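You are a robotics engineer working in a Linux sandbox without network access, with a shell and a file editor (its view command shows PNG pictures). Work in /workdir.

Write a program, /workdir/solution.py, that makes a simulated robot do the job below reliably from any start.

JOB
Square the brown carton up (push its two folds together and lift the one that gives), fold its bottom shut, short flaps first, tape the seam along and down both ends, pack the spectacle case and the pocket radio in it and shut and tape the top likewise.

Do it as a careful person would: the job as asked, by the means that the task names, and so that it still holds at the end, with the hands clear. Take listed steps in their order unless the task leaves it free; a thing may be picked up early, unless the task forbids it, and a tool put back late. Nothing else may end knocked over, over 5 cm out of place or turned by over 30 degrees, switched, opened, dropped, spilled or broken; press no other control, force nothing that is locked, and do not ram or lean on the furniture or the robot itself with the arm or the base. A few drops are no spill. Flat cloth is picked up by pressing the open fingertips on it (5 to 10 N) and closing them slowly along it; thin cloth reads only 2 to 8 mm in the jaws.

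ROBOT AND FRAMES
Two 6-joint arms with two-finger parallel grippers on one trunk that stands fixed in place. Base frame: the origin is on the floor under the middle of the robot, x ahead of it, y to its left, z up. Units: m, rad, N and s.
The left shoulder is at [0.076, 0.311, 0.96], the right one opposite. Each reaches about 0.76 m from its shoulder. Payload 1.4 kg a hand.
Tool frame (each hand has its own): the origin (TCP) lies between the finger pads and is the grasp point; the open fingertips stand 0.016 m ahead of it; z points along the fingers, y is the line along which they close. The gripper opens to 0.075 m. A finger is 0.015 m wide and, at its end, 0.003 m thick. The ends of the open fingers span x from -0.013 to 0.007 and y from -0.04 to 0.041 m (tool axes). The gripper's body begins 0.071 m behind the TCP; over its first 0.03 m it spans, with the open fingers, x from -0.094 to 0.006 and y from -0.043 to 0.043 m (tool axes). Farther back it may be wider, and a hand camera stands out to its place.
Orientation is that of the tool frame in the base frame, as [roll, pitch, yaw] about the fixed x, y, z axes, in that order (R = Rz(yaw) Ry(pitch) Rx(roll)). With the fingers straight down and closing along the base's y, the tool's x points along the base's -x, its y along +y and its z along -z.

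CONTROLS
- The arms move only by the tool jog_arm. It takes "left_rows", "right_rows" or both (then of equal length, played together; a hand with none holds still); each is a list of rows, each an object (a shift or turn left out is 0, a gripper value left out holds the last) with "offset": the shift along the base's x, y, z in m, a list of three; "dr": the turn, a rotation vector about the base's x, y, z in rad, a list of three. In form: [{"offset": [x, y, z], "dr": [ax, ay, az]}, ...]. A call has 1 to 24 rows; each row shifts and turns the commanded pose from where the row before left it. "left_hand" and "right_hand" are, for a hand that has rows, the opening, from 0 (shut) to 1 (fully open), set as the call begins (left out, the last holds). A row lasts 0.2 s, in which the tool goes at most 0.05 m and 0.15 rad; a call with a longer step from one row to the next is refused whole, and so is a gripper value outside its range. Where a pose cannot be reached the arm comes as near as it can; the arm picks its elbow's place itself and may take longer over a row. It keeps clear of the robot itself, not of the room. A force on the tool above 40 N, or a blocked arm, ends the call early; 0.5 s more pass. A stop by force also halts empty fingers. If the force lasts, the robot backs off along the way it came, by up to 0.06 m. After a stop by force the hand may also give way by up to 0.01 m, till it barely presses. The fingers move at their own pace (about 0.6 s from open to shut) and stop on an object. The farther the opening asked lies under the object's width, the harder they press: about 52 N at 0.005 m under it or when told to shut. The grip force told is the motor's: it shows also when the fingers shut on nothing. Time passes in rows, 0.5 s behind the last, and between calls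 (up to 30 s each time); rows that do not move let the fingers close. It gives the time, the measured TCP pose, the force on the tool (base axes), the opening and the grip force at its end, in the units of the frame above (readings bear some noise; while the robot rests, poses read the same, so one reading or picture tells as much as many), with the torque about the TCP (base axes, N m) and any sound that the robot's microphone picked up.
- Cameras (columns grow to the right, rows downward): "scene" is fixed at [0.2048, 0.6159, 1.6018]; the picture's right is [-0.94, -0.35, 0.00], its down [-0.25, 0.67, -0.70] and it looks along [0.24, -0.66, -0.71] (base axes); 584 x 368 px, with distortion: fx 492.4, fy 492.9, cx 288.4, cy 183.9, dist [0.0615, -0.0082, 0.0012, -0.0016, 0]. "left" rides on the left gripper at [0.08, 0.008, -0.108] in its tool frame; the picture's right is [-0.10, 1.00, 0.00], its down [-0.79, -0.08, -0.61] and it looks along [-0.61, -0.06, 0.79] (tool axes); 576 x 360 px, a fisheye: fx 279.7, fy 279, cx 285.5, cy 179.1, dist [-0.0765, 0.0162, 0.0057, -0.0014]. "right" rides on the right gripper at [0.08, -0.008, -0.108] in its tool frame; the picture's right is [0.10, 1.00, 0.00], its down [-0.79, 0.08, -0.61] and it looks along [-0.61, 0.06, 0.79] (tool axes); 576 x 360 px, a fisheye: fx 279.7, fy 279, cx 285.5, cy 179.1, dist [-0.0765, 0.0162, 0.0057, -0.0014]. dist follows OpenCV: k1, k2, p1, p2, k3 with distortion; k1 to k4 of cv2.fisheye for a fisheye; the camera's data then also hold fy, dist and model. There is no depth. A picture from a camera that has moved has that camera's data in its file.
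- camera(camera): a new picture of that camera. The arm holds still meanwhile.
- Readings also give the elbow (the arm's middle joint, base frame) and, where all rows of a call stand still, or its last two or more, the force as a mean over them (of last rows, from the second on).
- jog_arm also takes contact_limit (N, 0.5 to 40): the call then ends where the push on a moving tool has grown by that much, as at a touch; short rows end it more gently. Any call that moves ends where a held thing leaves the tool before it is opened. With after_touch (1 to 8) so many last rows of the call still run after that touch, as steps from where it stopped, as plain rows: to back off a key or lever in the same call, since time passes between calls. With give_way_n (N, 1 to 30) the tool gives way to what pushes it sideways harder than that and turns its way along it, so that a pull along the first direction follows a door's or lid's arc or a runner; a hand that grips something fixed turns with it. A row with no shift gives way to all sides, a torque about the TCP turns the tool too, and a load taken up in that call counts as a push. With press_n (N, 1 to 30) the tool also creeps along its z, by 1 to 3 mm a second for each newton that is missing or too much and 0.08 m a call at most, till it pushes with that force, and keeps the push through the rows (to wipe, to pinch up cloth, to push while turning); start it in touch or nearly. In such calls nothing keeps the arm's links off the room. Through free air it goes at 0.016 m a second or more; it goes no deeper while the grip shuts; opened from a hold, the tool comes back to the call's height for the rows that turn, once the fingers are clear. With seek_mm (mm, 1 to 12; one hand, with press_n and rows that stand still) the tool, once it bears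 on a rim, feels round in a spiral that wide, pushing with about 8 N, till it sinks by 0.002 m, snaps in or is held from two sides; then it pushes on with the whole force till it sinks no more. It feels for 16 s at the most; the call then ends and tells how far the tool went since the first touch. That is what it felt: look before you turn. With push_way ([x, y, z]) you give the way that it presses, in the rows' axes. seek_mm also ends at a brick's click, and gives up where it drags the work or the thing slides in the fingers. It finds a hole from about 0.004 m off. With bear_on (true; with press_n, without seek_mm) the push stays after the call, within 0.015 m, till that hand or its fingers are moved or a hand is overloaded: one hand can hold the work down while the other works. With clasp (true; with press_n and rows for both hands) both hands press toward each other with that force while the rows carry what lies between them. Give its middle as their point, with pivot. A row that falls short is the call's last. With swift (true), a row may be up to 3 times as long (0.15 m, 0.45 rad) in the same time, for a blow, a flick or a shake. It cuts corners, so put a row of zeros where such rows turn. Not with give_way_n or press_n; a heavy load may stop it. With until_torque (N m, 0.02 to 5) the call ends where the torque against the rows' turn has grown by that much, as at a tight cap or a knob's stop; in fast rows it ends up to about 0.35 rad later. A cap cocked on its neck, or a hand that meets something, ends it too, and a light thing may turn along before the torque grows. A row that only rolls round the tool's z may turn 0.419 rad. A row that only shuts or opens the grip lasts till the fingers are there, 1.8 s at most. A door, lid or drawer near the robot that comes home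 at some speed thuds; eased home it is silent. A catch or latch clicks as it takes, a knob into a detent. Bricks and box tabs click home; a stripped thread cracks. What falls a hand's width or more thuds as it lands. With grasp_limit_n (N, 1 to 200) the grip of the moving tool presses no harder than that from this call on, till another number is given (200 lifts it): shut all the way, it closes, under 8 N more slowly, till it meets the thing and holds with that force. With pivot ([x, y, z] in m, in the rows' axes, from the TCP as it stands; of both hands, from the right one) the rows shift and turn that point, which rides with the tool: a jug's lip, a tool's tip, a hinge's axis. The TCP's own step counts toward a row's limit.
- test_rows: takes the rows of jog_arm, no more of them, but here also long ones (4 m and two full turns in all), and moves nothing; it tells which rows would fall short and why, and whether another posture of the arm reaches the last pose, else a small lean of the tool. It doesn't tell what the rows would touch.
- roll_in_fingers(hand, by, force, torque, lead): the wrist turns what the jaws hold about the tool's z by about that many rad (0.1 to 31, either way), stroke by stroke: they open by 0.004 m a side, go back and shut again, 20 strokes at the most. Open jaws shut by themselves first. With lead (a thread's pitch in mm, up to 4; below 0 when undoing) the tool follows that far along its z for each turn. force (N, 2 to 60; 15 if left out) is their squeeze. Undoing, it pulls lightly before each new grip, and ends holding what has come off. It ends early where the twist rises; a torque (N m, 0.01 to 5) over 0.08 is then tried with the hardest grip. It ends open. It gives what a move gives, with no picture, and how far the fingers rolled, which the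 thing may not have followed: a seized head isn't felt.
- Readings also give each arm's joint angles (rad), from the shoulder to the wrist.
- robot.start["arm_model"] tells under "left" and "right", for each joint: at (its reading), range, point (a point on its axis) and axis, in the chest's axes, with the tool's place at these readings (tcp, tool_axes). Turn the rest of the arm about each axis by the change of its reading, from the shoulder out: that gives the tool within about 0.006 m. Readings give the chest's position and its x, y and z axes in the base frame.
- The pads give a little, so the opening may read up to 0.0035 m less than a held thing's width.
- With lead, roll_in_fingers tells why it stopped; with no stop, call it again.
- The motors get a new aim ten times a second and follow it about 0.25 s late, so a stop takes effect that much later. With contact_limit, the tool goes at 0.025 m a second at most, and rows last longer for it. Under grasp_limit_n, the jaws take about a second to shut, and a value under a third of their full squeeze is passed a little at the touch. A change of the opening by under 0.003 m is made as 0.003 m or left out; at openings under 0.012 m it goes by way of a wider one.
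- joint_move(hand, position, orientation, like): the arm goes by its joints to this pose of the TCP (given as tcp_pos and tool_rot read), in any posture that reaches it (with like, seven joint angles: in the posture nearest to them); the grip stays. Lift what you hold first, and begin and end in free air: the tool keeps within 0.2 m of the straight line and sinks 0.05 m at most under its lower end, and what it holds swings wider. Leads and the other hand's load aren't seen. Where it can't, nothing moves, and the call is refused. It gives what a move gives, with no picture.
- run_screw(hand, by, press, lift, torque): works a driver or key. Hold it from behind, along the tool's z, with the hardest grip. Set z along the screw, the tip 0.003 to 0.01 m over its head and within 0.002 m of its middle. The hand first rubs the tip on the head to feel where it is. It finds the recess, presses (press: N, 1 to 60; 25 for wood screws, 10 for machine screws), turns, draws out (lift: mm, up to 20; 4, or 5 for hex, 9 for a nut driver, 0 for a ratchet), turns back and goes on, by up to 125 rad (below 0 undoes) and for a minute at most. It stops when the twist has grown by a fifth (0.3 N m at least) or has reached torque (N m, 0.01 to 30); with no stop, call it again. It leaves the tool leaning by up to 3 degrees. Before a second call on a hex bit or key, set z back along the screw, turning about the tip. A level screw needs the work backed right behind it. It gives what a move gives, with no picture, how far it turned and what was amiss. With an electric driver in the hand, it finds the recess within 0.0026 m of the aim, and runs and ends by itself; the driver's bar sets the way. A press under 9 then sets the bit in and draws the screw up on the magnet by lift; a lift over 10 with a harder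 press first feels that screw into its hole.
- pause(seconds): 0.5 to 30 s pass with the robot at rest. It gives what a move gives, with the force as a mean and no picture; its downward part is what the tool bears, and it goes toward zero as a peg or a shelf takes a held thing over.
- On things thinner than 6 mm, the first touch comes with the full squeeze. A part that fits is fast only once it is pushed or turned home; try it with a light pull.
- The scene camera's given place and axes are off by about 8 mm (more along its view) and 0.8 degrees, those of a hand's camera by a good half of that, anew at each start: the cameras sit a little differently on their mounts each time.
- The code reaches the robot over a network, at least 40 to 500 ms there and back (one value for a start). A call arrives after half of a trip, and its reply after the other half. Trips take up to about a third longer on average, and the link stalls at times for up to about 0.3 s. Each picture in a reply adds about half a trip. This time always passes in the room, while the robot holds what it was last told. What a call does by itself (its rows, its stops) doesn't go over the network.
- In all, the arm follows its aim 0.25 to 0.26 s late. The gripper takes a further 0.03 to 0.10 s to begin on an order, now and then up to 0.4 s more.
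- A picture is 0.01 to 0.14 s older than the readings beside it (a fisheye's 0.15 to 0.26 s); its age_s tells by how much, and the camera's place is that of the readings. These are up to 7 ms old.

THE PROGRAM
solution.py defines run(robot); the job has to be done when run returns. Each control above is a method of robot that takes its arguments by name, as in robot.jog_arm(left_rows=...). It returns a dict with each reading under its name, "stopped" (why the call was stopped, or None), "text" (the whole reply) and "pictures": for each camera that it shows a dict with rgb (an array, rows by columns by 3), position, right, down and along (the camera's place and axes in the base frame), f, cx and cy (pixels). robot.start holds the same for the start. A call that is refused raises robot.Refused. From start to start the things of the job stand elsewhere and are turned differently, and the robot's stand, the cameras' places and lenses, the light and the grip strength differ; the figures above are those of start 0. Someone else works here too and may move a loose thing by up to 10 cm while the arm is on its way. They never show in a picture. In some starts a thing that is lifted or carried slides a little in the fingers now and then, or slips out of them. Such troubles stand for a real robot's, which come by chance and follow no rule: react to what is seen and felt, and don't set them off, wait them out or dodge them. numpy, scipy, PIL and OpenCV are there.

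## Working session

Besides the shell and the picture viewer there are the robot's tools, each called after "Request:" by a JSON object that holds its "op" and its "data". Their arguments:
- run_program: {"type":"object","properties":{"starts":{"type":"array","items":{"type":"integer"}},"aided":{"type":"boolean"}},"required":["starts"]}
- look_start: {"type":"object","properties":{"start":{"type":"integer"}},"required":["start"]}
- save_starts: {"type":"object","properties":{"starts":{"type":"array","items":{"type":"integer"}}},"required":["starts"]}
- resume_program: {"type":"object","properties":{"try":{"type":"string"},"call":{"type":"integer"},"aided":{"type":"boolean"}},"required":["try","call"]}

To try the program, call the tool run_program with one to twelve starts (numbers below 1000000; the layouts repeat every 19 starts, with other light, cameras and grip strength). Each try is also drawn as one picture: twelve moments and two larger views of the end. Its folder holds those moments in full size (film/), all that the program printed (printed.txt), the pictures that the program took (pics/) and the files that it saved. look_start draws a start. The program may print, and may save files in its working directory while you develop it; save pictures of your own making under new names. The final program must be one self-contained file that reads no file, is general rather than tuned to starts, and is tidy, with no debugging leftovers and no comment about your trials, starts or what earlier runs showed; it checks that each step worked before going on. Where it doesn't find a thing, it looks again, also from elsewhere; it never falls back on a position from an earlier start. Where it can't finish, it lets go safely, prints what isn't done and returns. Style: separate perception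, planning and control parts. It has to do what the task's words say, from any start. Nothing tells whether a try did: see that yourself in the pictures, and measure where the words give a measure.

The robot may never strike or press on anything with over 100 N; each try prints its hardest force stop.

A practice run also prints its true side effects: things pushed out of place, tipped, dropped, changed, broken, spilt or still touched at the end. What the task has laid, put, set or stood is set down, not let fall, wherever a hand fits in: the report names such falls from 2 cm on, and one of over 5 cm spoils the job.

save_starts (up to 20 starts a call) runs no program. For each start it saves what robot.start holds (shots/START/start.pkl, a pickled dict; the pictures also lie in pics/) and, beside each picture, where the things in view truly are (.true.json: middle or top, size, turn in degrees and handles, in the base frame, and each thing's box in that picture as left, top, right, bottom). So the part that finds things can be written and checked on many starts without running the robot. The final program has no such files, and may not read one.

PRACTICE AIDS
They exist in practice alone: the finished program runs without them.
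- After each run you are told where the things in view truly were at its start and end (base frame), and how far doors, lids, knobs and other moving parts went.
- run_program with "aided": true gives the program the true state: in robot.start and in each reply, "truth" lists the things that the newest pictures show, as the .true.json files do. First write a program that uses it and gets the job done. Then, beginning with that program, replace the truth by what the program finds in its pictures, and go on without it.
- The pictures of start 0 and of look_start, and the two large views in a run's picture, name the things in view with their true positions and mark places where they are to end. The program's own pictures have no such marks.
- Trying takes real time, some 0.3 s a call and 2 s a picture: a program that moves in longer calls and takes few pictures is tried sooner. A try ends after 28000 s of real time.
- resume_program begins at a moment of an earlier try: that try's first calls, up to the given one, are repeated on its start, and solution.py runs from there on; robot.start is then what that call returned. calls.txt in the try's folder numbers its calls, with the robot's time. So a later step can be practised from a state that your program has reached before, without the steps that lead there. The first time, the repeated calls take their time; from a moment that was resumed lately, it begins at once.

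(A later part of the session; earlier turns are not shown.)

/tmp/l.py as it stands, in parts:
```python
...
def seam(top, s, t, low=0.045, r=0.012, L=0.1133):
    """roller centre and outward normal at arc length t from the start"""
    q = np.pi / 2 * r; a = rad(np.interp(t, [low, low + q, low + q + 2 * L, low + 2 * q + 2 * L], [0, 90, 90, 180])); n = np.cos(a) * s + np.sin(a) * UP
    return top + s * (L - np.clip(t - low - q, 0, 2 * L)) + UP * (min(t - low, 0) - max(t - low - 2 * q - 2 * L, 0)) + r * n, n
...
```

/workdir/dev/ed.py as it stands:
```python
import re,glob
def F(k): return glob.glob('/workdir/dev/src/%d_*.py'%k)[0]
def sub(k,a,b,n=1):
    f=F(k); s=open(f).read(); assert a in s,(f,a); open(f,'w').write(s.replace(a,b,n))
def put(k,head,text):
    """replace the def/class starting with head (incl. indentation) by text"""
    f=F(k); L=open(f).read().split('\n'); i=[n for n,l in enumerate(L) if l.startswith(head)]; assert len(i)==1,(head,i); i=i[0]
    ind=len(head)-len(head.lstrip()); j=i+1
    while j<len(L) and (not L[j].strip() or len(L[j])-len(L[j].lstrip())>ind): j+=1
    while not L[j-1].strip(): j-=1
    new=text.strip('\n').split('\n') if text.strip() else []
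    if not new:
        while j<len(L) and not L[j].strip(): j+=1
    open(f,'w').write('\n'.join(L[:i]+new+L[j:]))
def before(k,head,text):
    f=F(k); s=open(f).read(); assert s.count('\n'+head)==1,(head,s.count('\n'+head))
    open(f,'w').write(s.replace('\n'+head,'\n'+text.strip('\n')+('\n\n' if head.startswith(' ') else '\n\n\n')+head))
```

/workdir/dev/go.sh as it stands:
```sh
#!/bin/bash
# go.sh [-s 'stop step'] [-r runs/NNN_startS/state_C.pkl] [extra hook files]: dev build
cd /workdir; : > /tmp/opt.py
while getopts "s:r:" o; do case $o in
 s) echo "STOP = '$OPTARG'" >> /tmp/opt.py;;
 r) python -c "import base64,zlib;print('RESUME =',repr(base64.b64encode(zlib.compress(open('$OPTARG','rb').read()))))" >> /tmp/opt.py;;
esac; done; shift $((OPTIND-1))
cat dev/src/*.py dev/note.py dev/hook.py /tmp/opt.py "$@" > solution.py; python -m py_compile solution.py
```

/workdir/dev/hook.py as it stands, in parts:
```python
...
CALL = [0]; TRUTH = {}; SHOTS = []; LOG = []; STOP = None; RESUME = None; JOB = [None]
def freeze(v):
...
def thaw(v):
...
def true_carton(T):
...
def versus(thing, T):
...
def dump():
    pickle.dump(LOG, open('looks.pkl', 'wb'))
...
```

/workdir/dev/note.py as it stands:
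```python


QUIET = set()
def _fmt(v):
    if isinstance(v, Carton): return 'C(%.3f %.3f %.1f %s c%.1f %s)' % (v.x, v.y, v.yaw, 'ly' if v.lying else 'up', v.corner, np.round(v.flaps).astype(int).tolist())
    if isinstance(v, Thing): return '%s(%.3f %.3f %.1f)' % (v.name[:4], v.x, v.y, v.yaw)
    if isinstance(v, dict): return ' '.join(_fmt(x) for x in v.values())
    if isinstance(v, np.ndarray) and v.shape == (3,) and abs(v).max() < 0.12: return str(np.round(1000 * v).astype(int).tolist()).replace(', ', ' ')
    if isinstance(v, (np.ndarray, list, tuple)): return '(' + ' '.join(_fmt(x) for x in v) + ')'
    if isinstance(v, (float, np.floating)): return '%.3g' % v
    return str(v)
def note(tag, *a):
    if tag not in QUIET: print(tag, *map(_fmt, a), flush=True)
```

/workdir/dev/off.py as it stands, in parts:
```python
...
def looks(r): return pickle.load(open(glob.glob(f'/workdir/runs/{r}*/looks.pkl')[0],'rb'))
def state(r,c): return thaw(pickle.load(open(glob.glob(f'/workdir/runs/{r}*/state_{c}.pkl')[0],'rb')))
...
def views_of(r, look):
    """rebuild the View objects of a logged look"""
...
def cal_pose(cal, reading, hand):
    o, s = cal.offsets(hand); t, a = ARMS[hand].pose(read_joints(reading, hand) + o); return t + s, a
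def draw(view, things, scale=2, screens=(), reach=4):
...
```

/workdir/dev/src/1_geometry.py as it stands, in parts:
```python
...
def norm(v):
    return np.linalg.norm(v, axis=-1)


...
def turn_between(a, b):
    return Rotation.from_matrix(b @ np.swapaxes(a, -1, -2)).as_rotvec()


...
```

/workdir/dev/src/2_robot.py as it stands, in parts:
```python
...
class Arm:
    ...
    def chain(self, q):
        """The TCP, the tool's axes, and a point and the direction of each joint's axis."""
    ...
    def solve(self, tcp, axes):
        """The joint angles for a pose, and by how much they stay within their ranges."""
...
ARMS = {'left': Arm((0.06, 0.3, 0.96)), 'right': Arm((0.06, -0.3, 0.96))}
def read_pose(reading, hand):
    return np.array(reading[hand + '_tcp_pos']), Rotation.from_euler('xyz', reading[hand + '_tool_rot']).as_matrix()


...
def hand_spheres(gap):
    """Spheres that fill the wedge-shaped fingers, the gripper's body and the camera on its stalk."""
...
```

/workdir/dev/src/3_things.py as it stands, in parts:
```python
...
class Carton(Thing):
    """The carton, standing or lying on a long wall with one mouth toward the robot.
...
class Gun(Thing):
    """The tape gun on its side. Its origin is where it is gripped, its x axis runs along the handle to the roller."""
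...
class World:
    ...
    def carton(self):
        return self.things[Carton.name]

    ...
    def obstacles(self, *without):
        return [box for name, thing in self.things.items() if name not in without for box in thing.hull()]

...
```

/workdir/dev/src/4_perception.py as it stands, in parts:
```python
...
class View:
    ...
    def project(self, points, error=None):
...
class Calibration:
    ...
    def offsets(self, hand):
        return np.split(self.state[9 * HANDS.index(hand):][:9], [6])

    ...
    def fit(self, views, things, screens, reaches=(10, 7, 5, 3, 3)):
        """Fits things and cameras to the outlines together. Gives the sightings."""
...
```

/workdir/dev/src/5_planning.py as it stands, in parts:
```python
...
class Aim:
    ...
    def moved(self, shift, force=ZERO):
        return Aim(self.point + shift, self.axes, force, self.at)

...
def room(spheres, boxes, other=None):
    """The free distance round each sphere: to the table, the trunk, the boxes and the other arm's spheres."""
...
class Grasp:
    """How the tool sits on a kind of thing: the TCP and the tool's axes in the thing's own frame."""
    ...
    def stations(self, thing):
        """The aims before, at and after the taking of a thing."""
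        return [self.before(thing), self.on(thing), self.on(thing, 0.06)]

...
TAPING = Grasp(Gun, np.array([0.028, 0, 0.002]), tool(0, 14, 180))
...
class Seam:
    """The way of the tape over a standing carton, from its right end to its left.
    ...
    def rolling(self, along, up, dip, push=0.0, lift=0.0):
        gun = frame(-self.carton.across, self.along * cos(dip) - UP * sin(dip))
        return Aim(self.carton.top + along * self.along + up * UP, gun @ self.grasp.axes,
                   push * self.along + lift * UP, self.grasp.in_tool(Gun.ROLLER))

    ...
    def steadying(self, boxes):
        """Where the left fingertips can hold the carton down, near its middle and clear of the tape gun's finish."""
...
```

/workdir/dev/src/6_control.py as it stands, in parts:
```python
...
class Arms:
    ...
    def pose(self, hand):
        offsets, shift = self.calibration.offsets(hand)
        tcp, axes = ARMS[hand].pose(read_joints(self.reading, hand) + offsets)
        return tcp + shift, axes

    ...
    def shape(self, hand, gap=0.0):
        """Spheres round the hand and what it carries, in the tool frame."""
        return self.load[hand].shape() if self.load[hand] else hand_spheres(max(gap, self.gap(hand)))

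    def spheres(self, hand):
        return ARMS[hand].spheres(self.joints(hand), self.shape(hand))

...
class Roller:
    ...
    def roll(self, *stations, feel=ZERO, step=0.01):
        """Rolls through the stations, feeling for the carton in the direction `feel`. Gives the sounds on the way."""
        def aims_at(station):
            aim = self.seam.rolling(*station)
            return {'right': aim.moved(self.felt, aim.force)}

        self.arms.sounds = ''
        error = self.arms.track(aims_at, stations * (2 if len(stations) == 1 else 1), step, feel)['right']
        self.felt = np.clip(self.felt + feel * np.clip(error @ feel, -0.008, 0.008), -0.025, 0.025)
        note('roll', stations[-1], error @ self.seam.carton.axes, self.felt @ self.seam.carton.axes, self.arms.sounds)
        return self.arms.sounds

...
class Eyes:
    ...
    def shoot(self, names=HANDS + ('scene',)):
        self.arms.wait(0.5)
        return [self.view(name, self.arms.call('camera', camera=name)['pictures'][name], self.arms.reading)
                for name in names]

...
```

```bash
cd /workdir; awk '/^#606/,/^#667/' runs/078_start16/detail.txt | cut -c1-190 | grep -v "attitude\|^place" | tail -42; echo; awk '/^#636/,/^#714/' runs/078_start2/detail.txt | cut -c1-170 | grep -v "attitude\|^place" | tail -20;  awk '/^#571/,/^#649/' runs/078_start9/detail.txt | cut -c1-170 | grep -v "attitude\|^place" | tail -18; tail -12 runs/078_start5/detail.txt | cut -c1-200
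```

```text
#606 t=958 taping the top
  #612 look ok 0.77/4.9 0.77/4.9 tape(0.449 -0.611 37.9) ERR 19 -10 z0.764 y-0.1 t0 
gap 0.0219
  #628 look ok 0.96/4.3 C(0.484 -0.074 -40.4 up c90.2 [92, 86, 49, 49]) ERR 17 1 z0.782 y0.5 t90 c=90 b:90/90/-/- t:100/87/51/51
pressing [-2 4 0]
roll (0.17 -0.02 80) [7 5 13] [0 0 0] 
roll (0.155 -0.045 80) [1 1 2] [0 0 0] 
roll (0.145 -0.045 80) [1 -1 -5] [0 0 0] 
roll (0.135 -0.045 80) [2 0 0] [0 0 0] 
roll (0.125 -0.045 80 -2) [8 0 1] [8 0 0] 
roll (0.125 -0.045 80 -3.5) [-1 0 2] [7 0 0] 
roll (0.125 -0.045 80 -4.5) [-1 0 2] [6 0 0] rip
roll (0.125 -0.035 80 -4.5 1) [0 1 -4] [6 0 0] 
roll (0.125 -0.022 80 -4.5 1) [0 1 0] [6 0 0] rip
roll (0.125 -0.01 80 -4.5 1) [0 1 1] [6 0 0] 
roll (0.1 0.012 80 -1 -4) [-11 -4 -6] [6 0 -6] rip
roll (0.085 0.012 79 -1 -6) [-3 2 0] [6 0 -6] 
roll (0.07 0.012 79 -1 -6) [5 2 0] [6 0 -5] 
steadying 0.45 (-0.0225 0.0374 -51.4 57.2 61.9)
roll (0.06 0.012 70 -1 -7) [0 0 1] [6 0 -4] rip
roll (0.045 0.012 61 -1 -7) [1 1 1] [6 0 -3] rip
roll (0.03 0.012 52 -1 -7) [0 0 2] [6 0 -1] rip
roll (0.005 0.012 45 -1 -7) [-1 0 2] [6 0 0] rip
roll (-0.02 0.012 40 -1 -7) [-2 -2 1] [6 0 1] rip
roll (-0.045 0.012 37 -1 -7) [2 -2 0] [6 0 1] rip
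roll (-0.07 0.012 35 -1 -7) [3 -1 0] [6 0 2] rip
roll (-0.09 0.012 33 -1 -5) [0 -2 0] [6 0 2] rip
roll (-0.105 0.012 31 -1 -5) [0 0 0] [6 0 1] rip
roll (-0.127 -0.008 28 1 -1) [2 4 11] [6 0 1] 
roll (-0.125 -0.01 28 3 -1) [2 5 13] [7 0 1] 
roll (-0.125 -0.02 28 4.5 -1) [5 7 26] [13 0 1] 
roll (-0.125 -0.033 28 4.5 -1) [1 16 38] [14 0 1] 
roll (-0.125 -0.045 28 4.5 -1) [-1 27 47] [13 0 1] 
roll (-0.125 -0.045 36 3.5 -1) [1 32 48] [14 0 1] 
  #667 STOP stopped in row 4 (right hand): the arm was blocked; the commanded pose is now the measured one []
#667 TROUBLE ['seal', 'tape', 'cut_tape', 'roll']

roll (0.06 0.012 70 -1 -7) [1 2 1] [0 0 -8] 
roll (0.045 0.012 61 -1 -7) [1 1 1] [0 0 -7] rip
roll (0.03 0.012 52 -1 -7) [1 0 2] [0 0 -5] rip
roll (0.005 0.012 45 -1 -7) [-1 -1 1] [0 0 -4] rip
roll (-0.02 0.012 40 -1 -7) [-1 -1 1] [0 0 -4] rip
roll (-0.045 0.012 37 -1 -7) [0 -1 0] [0 0 -3] rip
roll (-0.07 0.012 35 -1 -7) [2 -2 0] [0 0 -3] rip
roll (-0.09 0.012 33 -1 -5) [-1 -2 0] [0 0 -3] rip
roll (-0.105 0.012 31 -1 -5) [-2 0 0] [0 0 -3] 
roll (-0.127 -0.008 28 1 -1) [6 -7 -4] [0 0 -3] 
roll (-0.125 -0.01 28 3 -1) [6 -7 -1] [5 0 -3] 
roll (-0.125 -0.02 28 4.5 -1) [1 1 2] [6 0 -3] rip
roll (-0.125 -0.033 28 4.5 -1) [0 2 0] [6 0 -3] 
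roll (-0.125 -0.045 28 4.5 -1) [0 2 0] [6 0 -3] rip
roll (-0.125 -0.045 36 3.5 -1) [0 0 -3] [6 0 -3] snap, rip
roll (-0.137 -0.045 36) [-2 5 5] [6 0 -3] 
roll (-0.15 0.05 50) [0 0 0] [6 0 -3] snap
  #714 look ok 0.96/3.9,0.96/3.9 C(0.483 -0.092 -37.0 up c90.3 [90, 90, 83, 85]) ERR 11 1 z0.782 y-0.2 t90 c=90 b:-/-/-/- t:100/90/90/90
STEP putting the tape gun back
#714 t=1097 putting the tape gun back
roll (0.045 0.012 61 -1 -7) [0 1 0] [-3 0 -9] 
roll (0.03 0.012 52 -1 -7) [1 1 0] [-3 0 -8] rip
roll (0.005 0.012 45 -1 -7) [1 -1 0] [-3 0 -8] rip
roll (-0.02 0.012 40 -1 -7) [2 1 0] [-3 0 -8] rip
roll (-0.045 0.012 37 -1 -7) [1 0 0] [-3 0 -8] rip
roll (-0.07 0.012 35 -1 -7) [0 -2 0] [-3 0 -8] rip
roll (-0.09 0.012 33 -1 -5) [4 -2 1] [-3 0 -7] 
roll (-0.105 0.012 31 -1 -5) [-15 1 -19] [-3 0 -15] rip
roll (-0.127 -0.008 28 1 -1) [8 -3 -5] [-3 0 -15] 
roll (-0.125 -0.01 28 3 -1) [8 -4 -2] [5 0 -15] rip
roll (-0.125 -0.02 28 4.5 -1) [8 -3 4] [13 0 -15] 
roll (-0.125 -0.033 28 4.5 -1) [1 3 3] [14 0 -15] 
roll (-0.125 -0.045 28 4.5 -1) [0 1 -2] [14 0 -15] rip, snap, rip
roll (-0.137 -0.045 28) [4 1 0] [14 0 -15] 
roll (-0.15 0.05 50) [5 -1 -1] [14 0 -15] 
  #649 look ok 0.93/4.2,0.92/4.2 C(0.474 -0.107 -38.8 up c90.2 [90, 90, 80, 81]) ERR 5 -4 z0.782 y-0.3 t90 c=90 b:-/-/-/- t:97/90/90/90
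STEP putting the tape gun back
#649 t=1171 putting the tape gun back
#63 t=103 standing it bottom up
place folding_place 0.939 (0.44 -0.131 -80) 0.64
upending 0.355 (56.7 3.06 17.9)
#64 TROUBLE ['stand_up', 'upend', 'approach', 'go', 'travel']
  #70 look ok 0.92/4.6 C(0.481 0.011 -81.5 ly c88.5 [0, 0, 1, -1]) ERR 2 -2 z0.814 y-0.3 t0 c=89 b:-0/-0/0/0 t:0/-0/0/0
place folding_place 0.938 (0.44 -0.133 -80) 0.641
upending 0.358 (57.1 3.21 17.9)
#71 TROUBLE ['stand_up', 'upend', 'approach', 'go', 'travel']
  #77 look ok 0.92/4.5 C(0.481 0.011 -81.5 ly c88.5 [1, 0, 0, -1]) ERR 2 -3 z0.814 y-0.3 t0 c=89 b:-0/-0/0/0 t:0/-0/0/0
place folding_place 0.939 (0.44 -0.131 -80) 0.641
upending 0.366 (56.9 3.46 18.2)
#78 TROUBLE ['stand_up', 'upend', 'approach', 'go', 'travel']
```

View /workdir/runs/078_start16/film.png

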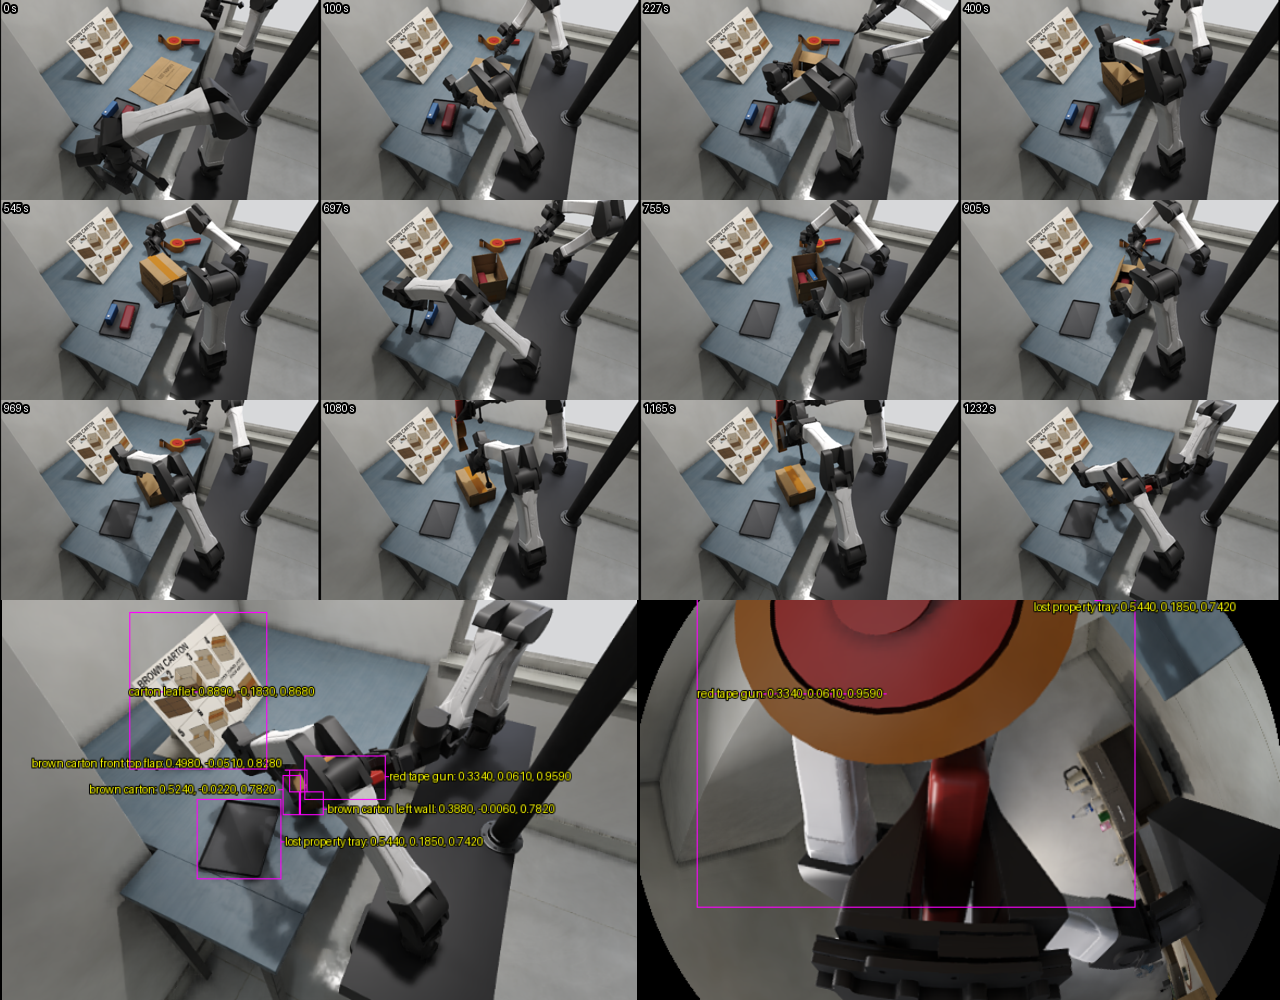

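```bash
cd /workdir/dev; cat > /tmp/m.py <<'E'
exec(open('/workdir/dev/off.py').read())
for r in ('078_start16','078_start2','078_start9'):
  for l in looks(r):
    if l['name']=='load':
        V,cal=views_of(r,l); W=thaw(l['world']); g=thaw(l['load']); rd=V[0].raw['reading']
        tcp,axes=cal_pose(cal,rd,'right'); H=g.held(tcp,axes)
        held,ag,_,les=cal.fit(V,[H],W.obstacles(),(30,20,14,9,6,4,3))[0]
        t=l['truth'].get('red tape gun')
        mid=lambda h: h.centre+h.axes@[0.075,0.018,0]
        print(r,l['call'],'ag %.2f'%ag,'fit-true',_fmt(mid(held)-t['centre']),'prior-true',_fmt(mid(H)-t['centre']),'read-true',_fmt(mid(g.held(*read_pose(rd,'right')))-t['centre']),'carton',versus(W.carton,l['truth'])[:18], 'cal', np.round(cal.state[9:18]*1e3).astype(int))
print(t)
c=Carton(0.484,-0.074,-40.4,lying=False,shut=True,flaps=(90,)*4)
G=Grasp(Gun,TAPING.point+[-.015,-.002,.001],TAPING.axes); S=Seam(c,G)
l=[l for l in looks('078_start16') if l['name']=='load'][1]; cal=thaw(l['cal']); off,sh=cal.offsets('right')
for st,felt,err in (((-0.105,0.012,31),(6,0,1),(0,0,0)),((-0.127,-0.008,28),(6,0,1),(2,4,11)),((-0.125,-0.02,28),(7,0,1),(5,7,26)),((-0.125,-0.045,28),(14,0,1),(-1,27,47))):
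    a=S.rolling(*st).moved(c.axes@(np.add(felt,err)/1e3)); q=ARMS['right'].solve(*a.moved(-sh).pose())[0]
    for nm,qq in (('believed',ARMS['right'].solve(*a.pose())[0]),('read',q-off)):
        sp=ARMS['right'].spheres(qq,G.shape()); f=room(sp,[]); k=f.argmin(); print(st,nm,'%.3f'%f[k],k,np.round(sp[k],3),np.round(qq,2))
print(len(hand_spheres(0)))
E
python /tmp/m.py
```

```text
078_start16 267 ag 0.61 fit-true [27 4 -3] prior-true [22 5 10] read-true [11 9 -12] carton ERR 17 -3 z0.856 y cal [  9   7 -30 -53 -10 -51  -5  -5   3]
078_start16 623 ag 0.61 fit-true [25 0 -1] prior-true [23 6 13] read-true [11 8 -12] carton ERR y-0.0 t90 c=90 cal [ 12   9 -28 -67  -7 -41  -7  -6   4]
078_start16 680 ag 0.68 fit-true [24 -1 -2] prior-true [28 2 -3] read-true [16 5 -28] carton ERR 16 -0 z0.782 y cal [ 12   9 -28 -67  -7 -41  -7  -6   4]
078_start16 739 ag 0.53 fit-true [23 -2 -1] prior-true [25 0 -1] read-true [14 3 -26] carton ERR 15 0 z0.782 y- cal [ 12   9 -28 -66  -7 -41  -7  -6   4]
078_start2 307 ag 0.64 fit-true [22 7 -9] prior-true [18 7 4] read-true [16 10 -9] carton ERR 12 -1 z0.856 y cal [  2   5 -17 -45 -29  43  -6  -1   4]
078_start2 653 ag 0.77 fit-true [22 7 -5] prior-true [17 9 9] read-true [16 10 -8] carton ERR c=90 b:-/90/-/ cal [  5   3 -15 -46 -21  36  -8  -2   5]
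078_start9 238 ag 0.67 fit-true [11 0 0] prior-true [11 -1 -3] read-true [5 7 -6] carton ERR 7 -4 z0.856 y- cal [  0   3 -10  16 -20 -32   3  -4   3]
078_start9 589 ag 0.57 fit-true [12 -1 -4] prior-true [13 2 7] read-true [6 11 4] carton ERR 7 -5 z0.782 y- cal [  0   8 -14  11 -17 -37   2  -4   3]
{'name': 'red tape gun', 'centre': [0.623, -0.244, 1.031], 'size': [0.307, 0.125, 0.058], 'yaw': -37.0, 'tilt': 91, 'foot_top_z': [0.868, 1.194], 'handles': [[0.596, -0.222, 1.12]]}
(-0.105, 0.012, 31) believed 0.076 30 [0.207 0.062 0.962 0.016] [ 1.33  0.27  0.78 -0.9  -0.67 -0.94]
(-0.105, 0.012, 31) read 0.069 30 [0.214 0.057 0.945 0.016] [ 1.31  0.3   0.78 -0.84 -0.65 -0.9 ]
(-0.127, -0.008, 28) believed 0.050 30 [0.19  0.082 0.943 0.016] [ 1.4   0.39  0.73 -0.97 -0.75 -0.99]
(-0.127, -0.008, 28) read 0.044 30 [0.198 0.077 0.927 0.016] [ 1.37  0.42  0.73 -0.91 -0.72 -0.95]
(-0.125, -0.02, 28) believed 0.057 30 [0.197 0.08  0.946 0.016] [ 1.38  0.38  0.73 -0.96 -0.73 -0.99]
(-0.125, -0.02, 28) read 0.051 27 [0.187 0.103 0.946 0.016] [ 1.35  0.41  0.73 -0.9  -0.71 -0.95]
(-0.125, -0.045, 28) believed 0.064 30 [0.211 0.095 0.942 0.016] [ 1.35  0.44  0.65 -0.95 -0.7  -1.  ]
(-0.125, -0.045, 28) read 0.056 27 [0.201 0.118 0.942 0.016] [ 1.33  0.47  0.65 -0.88 -0.68 -0.96]
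37
```

```bash
cd /workdir/runs/078_start16; ls film | tail -20; tail -5 calls.txt; ls pics | tail -4
```

```text
00_0s.png
01_100s.png
02_227s.png
03_400s.png
04_545s.png
05_697s.png
06_755s.png
07_905s.png
08_969s.png
09_1080s.png
10_1165s.png
11_1232s.png
780 1225.2 s jog_arm
781 1226.7 s jog_arm
782 1228.1 s jog_arm
783 1229.5 s jog_arm
784 1231.6 s jog_arm
782_right.json
782_right.png
783_scene.json
783_scene.png
```

```bash
cd /workdir/runs/078_start16; cat pics/783_scene.json | head -c 600; python - <<'E'
from PIL import Image
import glob
fs=sorted(glob.glob('pics/*.png'),key=lambda f:int(f.split('/')[1].split('_')[0]))[-3:]
print(fs)
I=[Image.open(f).convert('RGB') for f in fs]
S=Image.new('RGB',(1200,1060))
for i,f in zip(I,fs):
    if 'scene' in f: S.paste(i.crop((184,20,584,253)).resize((1200,700),Image.LANCZOS),(0,0))
    elif 'left' in f: S.paste(i,(0,700))
    else: S.paste(i,(600,700))
S.save('/tmp/a.png')
E
```

```text
{"position": [0.1257, 0.6036, 1.58], "right": [-0.9009, -0.434, 0.0], "down": [-0.3366, 0.6987, -0.6312], "along": [0.274, -0.5687, -0.7756], "f": 345.0, "cx": 288.4, "cy": 183.9, "fy": 345.3, "dist": [0.0615, -0.0082, 0.0012, -0.0016, 0], "model": "radial", "age_s": 0.081}['pics/781_left.png', 'pics/782_right.png', 'pics/783_scene.png']
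```

View /tmp/a.png

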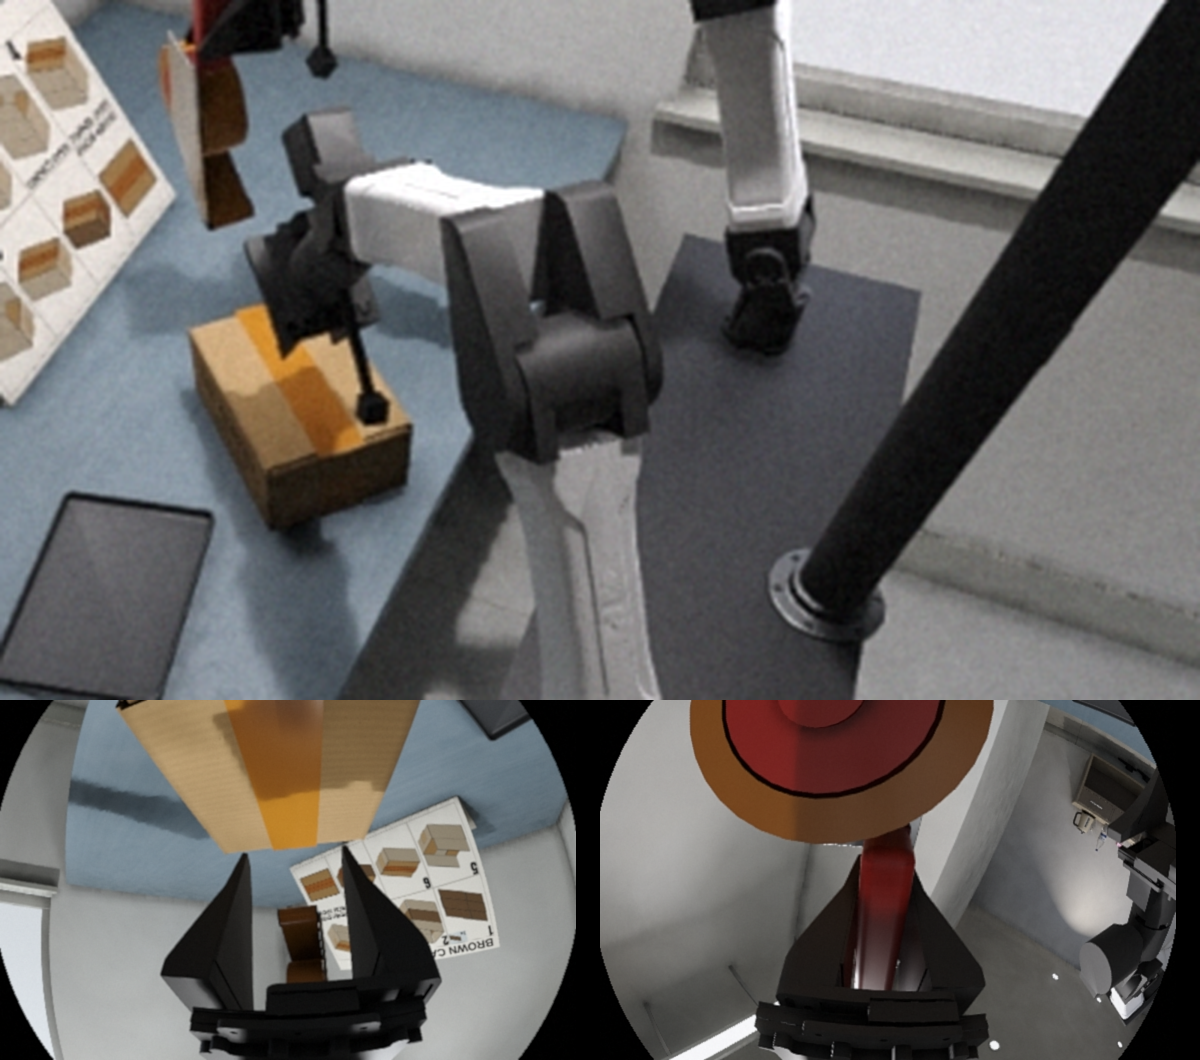

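```bash
cd /workdir/dev; cat > /tmp/m.py <<'E'
exec(open('/workdir/dev/off.py').read())
from scipy.optimize import least_squares
L=looks('078_start16'); l=L[-1]; V,cal=views_of('078_start16',l); v=[v for v in V if v.name=='scene'][0]
for nm,err in (('cal',v.error),('raw',0*v.error)):
  for z in (0.893,):
    print(nm,z,[np.round(least_squares(lambda p:v.project(np.array([[p[0],p[1],z]]),err)[0]-np.array(px)/3-[184,20],[0.1,0]).x,3).tolist() for px in ((685,237),(920,293),(505,670),(660,305),(858,690),(757,340))])
c=Carton(0.484,-0.074,-40.4,lying=False,shut=True,flaps=(90,)*4)
G=Grasp(Gun,TAPING.point+[-.015,-.002,.001],TAPING.axes); S=Seam(c,G)
off,sh=cal.offsets('right')
for st,felt,err in (((-0.127,-0.008,28),(6,0,1),(2,4,11)),((-0.125,-0.045,28),(14,0,1),(-1,27,47))):
    a=S.rolling(*st).moved(c.axes@(np.add(felt,err)/1e3)); q=ARMS['right'].solve(*a.pose())[0]
    sp=ARMS['right'].spheres(q,G.shape()); f=room(sp,[])
    print(np.round(np.column_stack([sp,f])[[27,30,33,34,-5,-4,-3,-2,-1]],3)); print(np.round(ARMS['right'].chain(q)[2],3))
    h=S.steadying([]); off2,sh2=cal.offsets('left')
    lq=ARMS['left'].solve(*h.pose())[0]; ls=ARMS['left'].spheres(lq,hand_spheres(0))
    d=np.linalg.norm(sp[:,None,:3]-ls[None,:,:3],axis=-1)-sp[:,None,3]-ls[None,:,3]; i,j=np.unravel_index(d.argmin(),d.shape); print('hands',d.min(),i,j,sp[i].round(3),ls[j].round(3))
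print(np.round(ARMS['left'].chain(lq)[2],3))
E
python /tmp/m.py
```

```text
cal 0.893 [[0.163, -0.389], [-0.072, -0.394], [0.167, 0.202], [0.161, -0.269], [-0.078, 0.103], [0.062, -0.257]]
raw 0.893 [[0.165, -0.384], [-0.064, -0.391], [0.164, 0.192], [0.161, -0.266], [-0.071, 0.095], [0.066, -0.255]]
[[ 0.172  0.109  0.96   0.016  0.057]
 [ 0.19   0.082  0.943  0.016  0.05 ]
 [ 0.109  0.041  0.999  0.034  0.075]
 [ 0.225 -0.02   0.931  0.018  0.067]
 [ 0.121  0.058  1.052  0.036  0.126]
 [ 0.108 -0.022  1.009  0.04   0.079]
 [ 0.099 -0.075  1.074  0.04   0.144]
 [ 0.09  -0.128  1.139  0.045  0.204]
 [ 0.081 -0.18   1.204  0.05   0.264]]
[[ 0.06  -0.3    0.96 ]
 [ 0.063 -0.28   0.96 ]
 [ 0.081 -0.18   1.204]
 [ 0.108 -0.022  1.009]
 [ 0.12   0.05   0.998]
 [ 0.12   0.05   0.998]]
hands 0.04412218317025321 55 34 [0.387 0.036 0.885 0.013] [0.416 0.104 0.87  0.018]
[[ 0.192  0.122  0.959  0.016  0.065]
 [ 0.211  0.095  0.942  0.016  0.064]
 [ 0.129  0.054  0.998  0.034  0.074]
 [ 0.245 -0.007  0.93   0.018  0.085]
 [ 0.142  0.071  1.051  0.036  0.125]
 [ 0.124 -0.009  1.007  0.04   0.077]
 [ 0.113 -0.062  1.071  0.04   0.141]
 [ 0.101 -0.116  1.135  0.045  0.2  ]
 [ 0.089 -0.17   1.198  0.05   0.258]]
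[[ 0.06  -0.3    0.96 ]
 [ 0.064 -0.28   0.96 ]
 [ 0.089 -0.17   1.198]
 [ 0.124 -0.009  1.007]
 [ 0.14   0.063  0.997]
 [ 0.14   0.063  0.997]]
hands 0.026099565062385015 55 34 [0.407 0.049 0.884 0.013] [0.416 0.104 0.87  0.018]
[[0.06  0.3   0.96 ]
 [0.079 0.292 0.96 ]
 [0.281 0.21  1.108]
 [0.498 0.121 1.017]
 [0.532 0.107 0.952]
 [0.532 0.107 0.952]]
```

```bash
cd /workdir; for r in runs/07[4-8]_*; do echo -n "$r: "; grep -h "^roll" $r/detail.txt 2>/dev/null| grep -v "(-0.15 " | grep "snap" | sed 's/roll //; s/\[.*//' | tr '\n' ' '; grep -h "^roll (-0.127" $r/detail.txt 2>/dev/null | sed 's/.*) //; s/rip//' | tr '\n' ';'; echo; done; awk '/^#667/,/^#784/' runs/078_start16/detail.txt | grep "^roll (-0.1" | cut -c1-100
```

```text
runs/074_start10: 
runs/074_start14: 
runs/074_start15: 
runs/074_start17: 
runs/075_start10: (-0.125 -0.045 52 3.5 -1)  (-0.125 -0.045 36 3.5 -1)  [1 -3 -1] [3 0 -1] ;[-4 1 -6] [0 0 -1] ;[16 -4 24] [3 0 -1] ;[18 -4 31] [1 0 -2] ;
runs/075_start14: (-0.125 -0.045 52 3.5 -1)  (-0.125 -0.045 36 3.5 -1)  (-0.16 0.05 56)  [1 2 2] [3 0 -1] ;[1 1 -2] [-4 0 -9] ;
runs/075_start15: (-0.125 -0.033 60 2 -1)  [1 3 13] [-38 0 -6] ;
runs/075_start17: (-0.125 -0.045 52 3.5 -1)  [3 0 1] [-4 0 -6] ;
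runs/076_start0: 
runs/077_start1: (-0.125 -0.045 44 3.5 -1)  [4 -3 3] [4 0 -2] ;
runs/077_start12: (-0.125 -0.045 52 3.5 -1)  [4 1 9] [4 0 -2] ;
runs/077_start15: (-0.125 -0.045 44 3.5 -1)  [-1 -3 -4] [0 0 1] ;
runs/077_start3: (-0.125 -0.045 52 3.5 -1)  [2 -1 1] [-8 0 -7] ;
runs/078_start16: (-0.125 -0.045 52 3.5 -1)  [0 -2 -2] [5 0 4] ;[2 4 11] [6 0 1] ;[3 6 11] [6 0 1] ;[3 6 10] [7 0 0] ;
runs/078_start2: (-0.125 -0.045 52 3.5 -1)  (-0.125 -0.045 36 3.5 -1)  [13 -4 2] [-2 0 -11] ;[6 -7 -4] [0 0 -3] ;
runs/078_start5: 
runs/078_start9: (-0.125 -0.045 52 3.5 -1)  (-0.125 -0.045 28 4.5 -1)  [3 1 1] [-3 0 -1] ;[8 -3 -5] [-3 0 -15] ;
roll (-0.105 0.012 31 -1 -5) [0 0 0] [6 0 1] rip
roll (-0.127 -0.008 28 1 -1) [3 6 11] [6 0 1] 
roll (-0.125 -0.01 28 3 -1) [5 5 15] [11 0 1] 
roll (-0.125 -0.02 28 4.5 -1) [1 11 24] [13 0 1] 
roll (-0.125 -0.033 28 4.5 -1) [2 18 38] [14 0 1] 
roll (-0.125 -0.045 28 4.5 -1) [0 27 49] [14 0 1] 
roll (-0.125 -0.045 36 3.5 -1) [0 34 49] [14 0 1] 
roll (-0.105 0.012 31 -1 -5) [-1 0 0] [7 0 0] rip
roll (-0.127 -0.008 28 1 -1) [3 6 10] [7 0 0] 
roll (-0.125 -0.01 28 3 -1) [4 5 14] [11 0 0] 
roll (-0.125 -0.02 28 4.5 -1) [2 9 24] [13 0 0] 
roll (-0.125 -0.033 28 4.5 -1) [2 21 38] [15 0 0] 
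roll (-0.125 -0.045 28 4.5 -1) [0 28 48] [14 0 0] 
roll (-0.125 -0.045 36 3.5 -1) [0 33 48] [14 0 0] 
```

```bash
cd /workdir/dev; cat > /tmp/e.py <<'E'
from ed import *
sub(6,"note('roll', stations[-1], error @ self.seam.carton.axes, self.felt @ self.seam.carton.axes, self.arms.sounds)",
"note('roll', stations[-1], error @ self.seam.carton.axes, self.felt @ self.seam.carton.axes, np.degrees(turn_between(self.seam.rolling(*stations[-1]).axes, self.arms.pose('right')[1]) @ self.seam.carton.axes).round(), (self.arms.reading['right_force'] @ self.seam.carton.axes).round(), self.arms.sounds)")
E
PYTHONPATH=. python /tmp/e.py; cat > h_roll.py <<'E'


_note3 = note
def note(tag, *a):
    _note3(tag, *a)
    if tag == 'roll' and a[0][0] < -0.1:
        j = JOB[0]; V = j.eyes.shoot()
        LOG.append(dict(name='peek', call=CALL[0], views=[v.raw for v in V], world=freeze(j.world), cal=freeze(j.arms.calibration), truth=dict(TRUTH), by=[], load=freeze(j.arms.load['right']))); dump()
MOST = 1
E
./go.sh -s 'putting' -r runs/078_start16/state_606.pkl dev/h_roll.py
```

```text
(no output)
```

Request:
{"op": "resume_program", "data": {"try": "078_start16", "call": 606, "aided": true}}

```text
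start 16: the program ran to its end; ended at 1073 s after 95 calls; force stops 0; side effects: tape gun is still touched; tape gun does not stay where it was left; picture: runs/079_start16/film.png
truly, at the start (base frame, m): brown carton middle [0.479, -0.096, 0.737], turned -99.0 degrees; spectacle case middle [0.522, 0.183, 0.757], turned 2.0 degrees; brown carton inside top [0.44, -0.09, 0.813], turned -99.0 degrees; pocket radio middle [0.604, 0.184, 0.77], turned 88.0 degrees; brown carton right bottom flap middle [0.372, -0.267, 0.739], turned to -0.0 degrees (shut 90.0, open 0.0); red tape gun middle [0.503, -0.55, 0.764], turned 22.0 degrees; brown carton back bottom flap middle [0.374, -0.232, 0.746], turned to 0.0 degrees (shut 90.0, open 0.0); brown carton back wall middle [0.457, -0.244, 0.746], turned to 178.0 degrees (shut 90.0, open 0.0); brown carton back top flap middle [0.54, -0.257, 0.746], turned to 0.0 degrees (shut 90.0, open 0.0)
truly, at the end (base frame, m): brown carton middle [0.517, -0.017, 0.782], turned -41.0 degrees; spectacle case middle [0.505, -0.078, 0.76], turned 51.0 degrees; brown carton front top flap middle [0.492, -0.046, 0.828], turned to 90.2 degrees (shut 90.0, open 0.0); brown carton left top flap middle [0.41, -0.027, 0.817], turned to 100.0 degrees (shut 90.0, open 0.0); red tape gun middle [0.351, 0.044, 0.978], turned -33.0 degrees; brown carton back top flap middle [0.441, -0.104, 0.828], turned to 90.2 degrees (shut 90.0, open 0.0); brown carton left wall middle [0.382, -0.002, 0.782], turned to 90.3 degrees (shut 90.0, open 0.0); brown carton back wall middle [0.416, -0.133, 0.782], turned to 89.7 degrees (shut 90.0, open 0.0); lost property tray middle [0.544, 0.185, 0.742], turned 15.0 degrees; carton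 leaflet middle [0.889, -0.183, 0.868], turned -86.0 degrees
truly, parts that move: brown carton right bottom flap turns from 90 (shut) to 0 (open) degrees: -0 at the start, -0 to 158.6 on the way, 89.7 at the end; brown carton back bottom flap turns from 90 (shut) to 0 (open) degrees: 0 at the start, -8.9 to 90.2 on the way, 90 at the end; brown carton back wall turns from 90 (shut) to 0 (open) degrees: 178 at the start, 45 to 178 on the way, 89.7 at the end; brown carton back top flap turns from 90 (shut) to 0 (open) degrees: 0 at the start, -1.6 to 90.3 on the way, 90.2 at the end; brown carton left bottom flap turns from 90 (shut) to 0 (open) degrees: 0 at the start, 0 to 156.9 on the way, 89.7 at the end; brown carton front bottom flap turns from 90 (shut) to 0 (open) degrees: 0 at the start, -2.4 to 90.5 on the way, 90 at the end; brown carton left wall turns from 90 (shut) to 0 (open) degrees: 2 at the start, 2 to 135 on the way, 90.3 at the end; brown carton left top flap turns from 90 (shut) to 0 (open) degrees: 0 at the start, 0 to 164.9 on the way, 100 at the end
#606 taping the t load 0.581 [-15 -3 0] (4.23 -2.44 0.0492)
  #701 STOP stopped in row 4 (right hand): the arm was blocked; the commanded pose is now the measured one []
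#701 TROUBLE ['seal', 'tape', 'cut_tape', 'roll']
end #701 t=1073 cpu=4
```

```bash
cd /workdir/dev; grep "^roll (-0.[01]" ../runs/079_start16/detail.txt | cut -c1-120; cat > /tmp/m.py <<'E'
exec(open('/workdir/dev/off.py').read())
S=[]; r='079_start16'
L=[l for l in looks(r) if l['name']=='peek']; print(len(L),[l['call'] for l in L])
for l in (L[1],L[3]):
    V,cal=views_of(r,l); W=thaw(l['world']); g=thaw(l['load']); rd=V[0].raw['reading']; H=g.held(*cal_pose(cal,rd,'right'))
    row=[]
    for v in V:
        if v.name!='right':
            c=v.project(np.array([W.carton.top-0.13*W.carton.along+[0,0,.03]]))[0].astype(int); I=draw(v,[W.carton,H],3,reach=0)
            I=cv2.copyMakeBorder(I,900,900,900,900,0); x,y=3*np.clip(c,-100,600)+900; row.append(I[y-240:y+240,x-320:x+320])
    S.append(np.hstack(row))
cv2.imwrite('/tmp/a.png',np.vstack(S))
E
python /tmp/m.py
```

```text
roll (-0.02 0.012 40 -1 -7) [0 -1 1] [6 0 1] [0 0 0] (1 -1 3) rip
roll (-0.045 0.012 37 -1 -7) [2 -2 0] [6 0 1] [0 0 0] (0 1 4) rip
roll (-0.07 0.012 35 -1 -7) [0 -1 0] [6 0 1] [0 0 0] (2 -1 2) rip
roll (-0.09 0.012 33 -1 -5) [0 -2 0] [6 0 1] (-0 -1 -0) (1 -1 1) rip
roll (-0.105 0.012 31 -1 -5) [0 0 0] [6 0 2] [0 0 0] (3 -2 2) rip
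roll (-0.127 -0.008 28 1 -1) [5 3 12] [6 0 2] (1 -2 -0) (-1 -1 -1) 
roll (-0.125 -0.01 28 3 -1) [5 2 15] [11 0 2] (1 -2 -1) (-3 0 -0) 
roll (-0.125 -0.02 28 4.5 -1) [2 9 25] [13 0 2] (3 -2 0) (-8 -1 4) 
roll (-0.125 -0.033 28 4.5 -1) [1 18 38] [14 0 2] (4 -2 1) (-7 -1 8) 
roll (-0.125 -0.045 28 4.5 -1) [-1 27 47] [13 0 2] (5 -4 3) (-9 -0 11) 
roll (-0.125 -0.045 36 3.5 -1) [0 31 47] [13 0 2] (7 -3 2) (-9 1 10) 
roll (-0.125 -0.045 44 3.5 -1) [2 37 49] [15 0 2] (9 -0 -0) (-7 -0 10) 
8 [665, 670, 675, 680, 685, 690, 695, 700]
```

View /tmp/a.png

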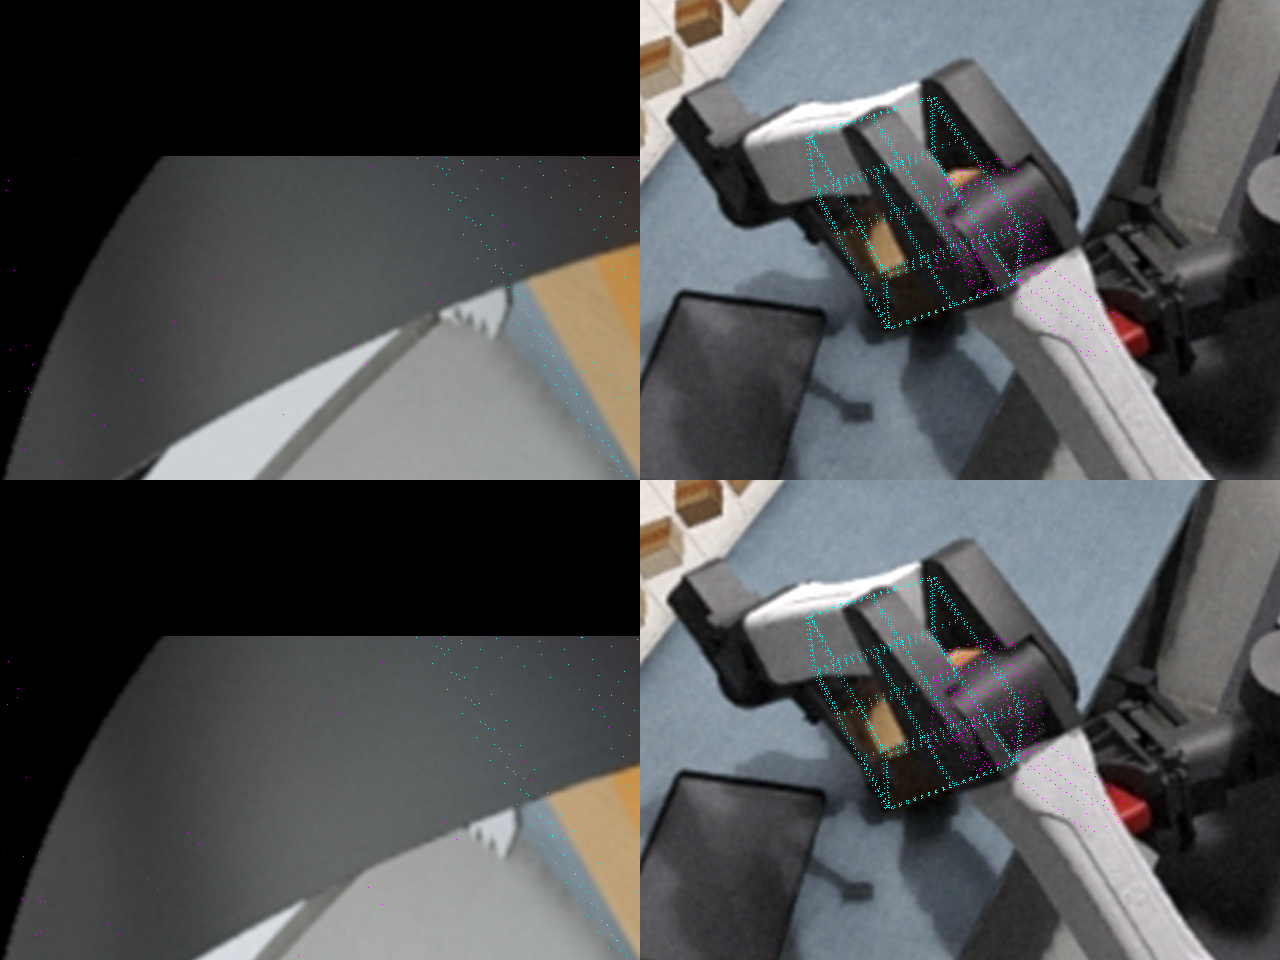

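```bash
cd /workdir/dev; cat > /tmp/m.py <<'E'
exec(open('/workdir/dev/off.py').read())
S=[]; r='079_start16'
L=[l for l in looks(r) if l['name']=='peek']
for l in (L[0],L[1],L[4],L[7]):
    V,cal=views_of(r,l); W=thaw(l['world']); g=thaw(l['load']); rd=V[0].raw['reading']; H=g.held(*cal_pose(cal,rd,'right'))
    v=V[0]; S.append(cv2.convertScaleAbs(draw(v,[W.carton,H],1,reach=0),alpha=1.3))
    c=W.carton; t=l['truth']; tg=t.get('red tape gun'); tc=true_carton(t)
    own=lambda p:_fmt((p-c.top)@c.axes) if abs((p-c.top)@c.axes).max()<.12 else np.round(1000*(p-c.top)@c.axes).astype(int)
    print(l['call'],'roller',own(H.centre+H.axes@Gun.ROLLER),'leftcam',own(v.place),'gunmid',own(H.centre+H.axes@[.075,.018,0]),'true',tg and (own(np.array(tg['centre'])),tg['yaw'],tg['tilt']),'carton',versus(c,t)[:24], 'Lforce',np.round(rd['left_force']@c.axes))
cv2.imwrite('/tmp/a.png',np.vstack([np.hstack(S[:2]),np.hstack(S[2:])]))
E
python /tmp/m.py
```

```text
665 roller [-99 0 14] leftcam [-165   93   36] gunmid [-194    8  129] true (array([-210,   -9,  123]), -38.0, 86) carton ERR 17 1 z0.782 y0.4 t90 Lforce [ 1.  2. 10.]
670 roller [-116 3 6] leftcam [-165   93   36] gunmid [-220   10  114] true (array([-239,   -7,  107]), -37.0, 87) carton ERR y0.6 t90 c=90 b:-/-/ Lforce [-2.  0. 10.]
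685 roller [-111 18 6] leftcam [-165   93   36] gunmid [-217   16  113] true (array([-238,   -2,  107]), -35.0, 89) carton ERR y0.6 t90 c=90 b:-/-/ Lforce [-0.  0. 10.]
700 roller [-110 37 5] leftcam [-165   93   36] gunmid [-178   23  138] true (array([-200,    1,  136]), -35.0, 92) carton ERR 17 1 z0.782 y0.6 t90 Lforce [-1.  0.  9.]
```

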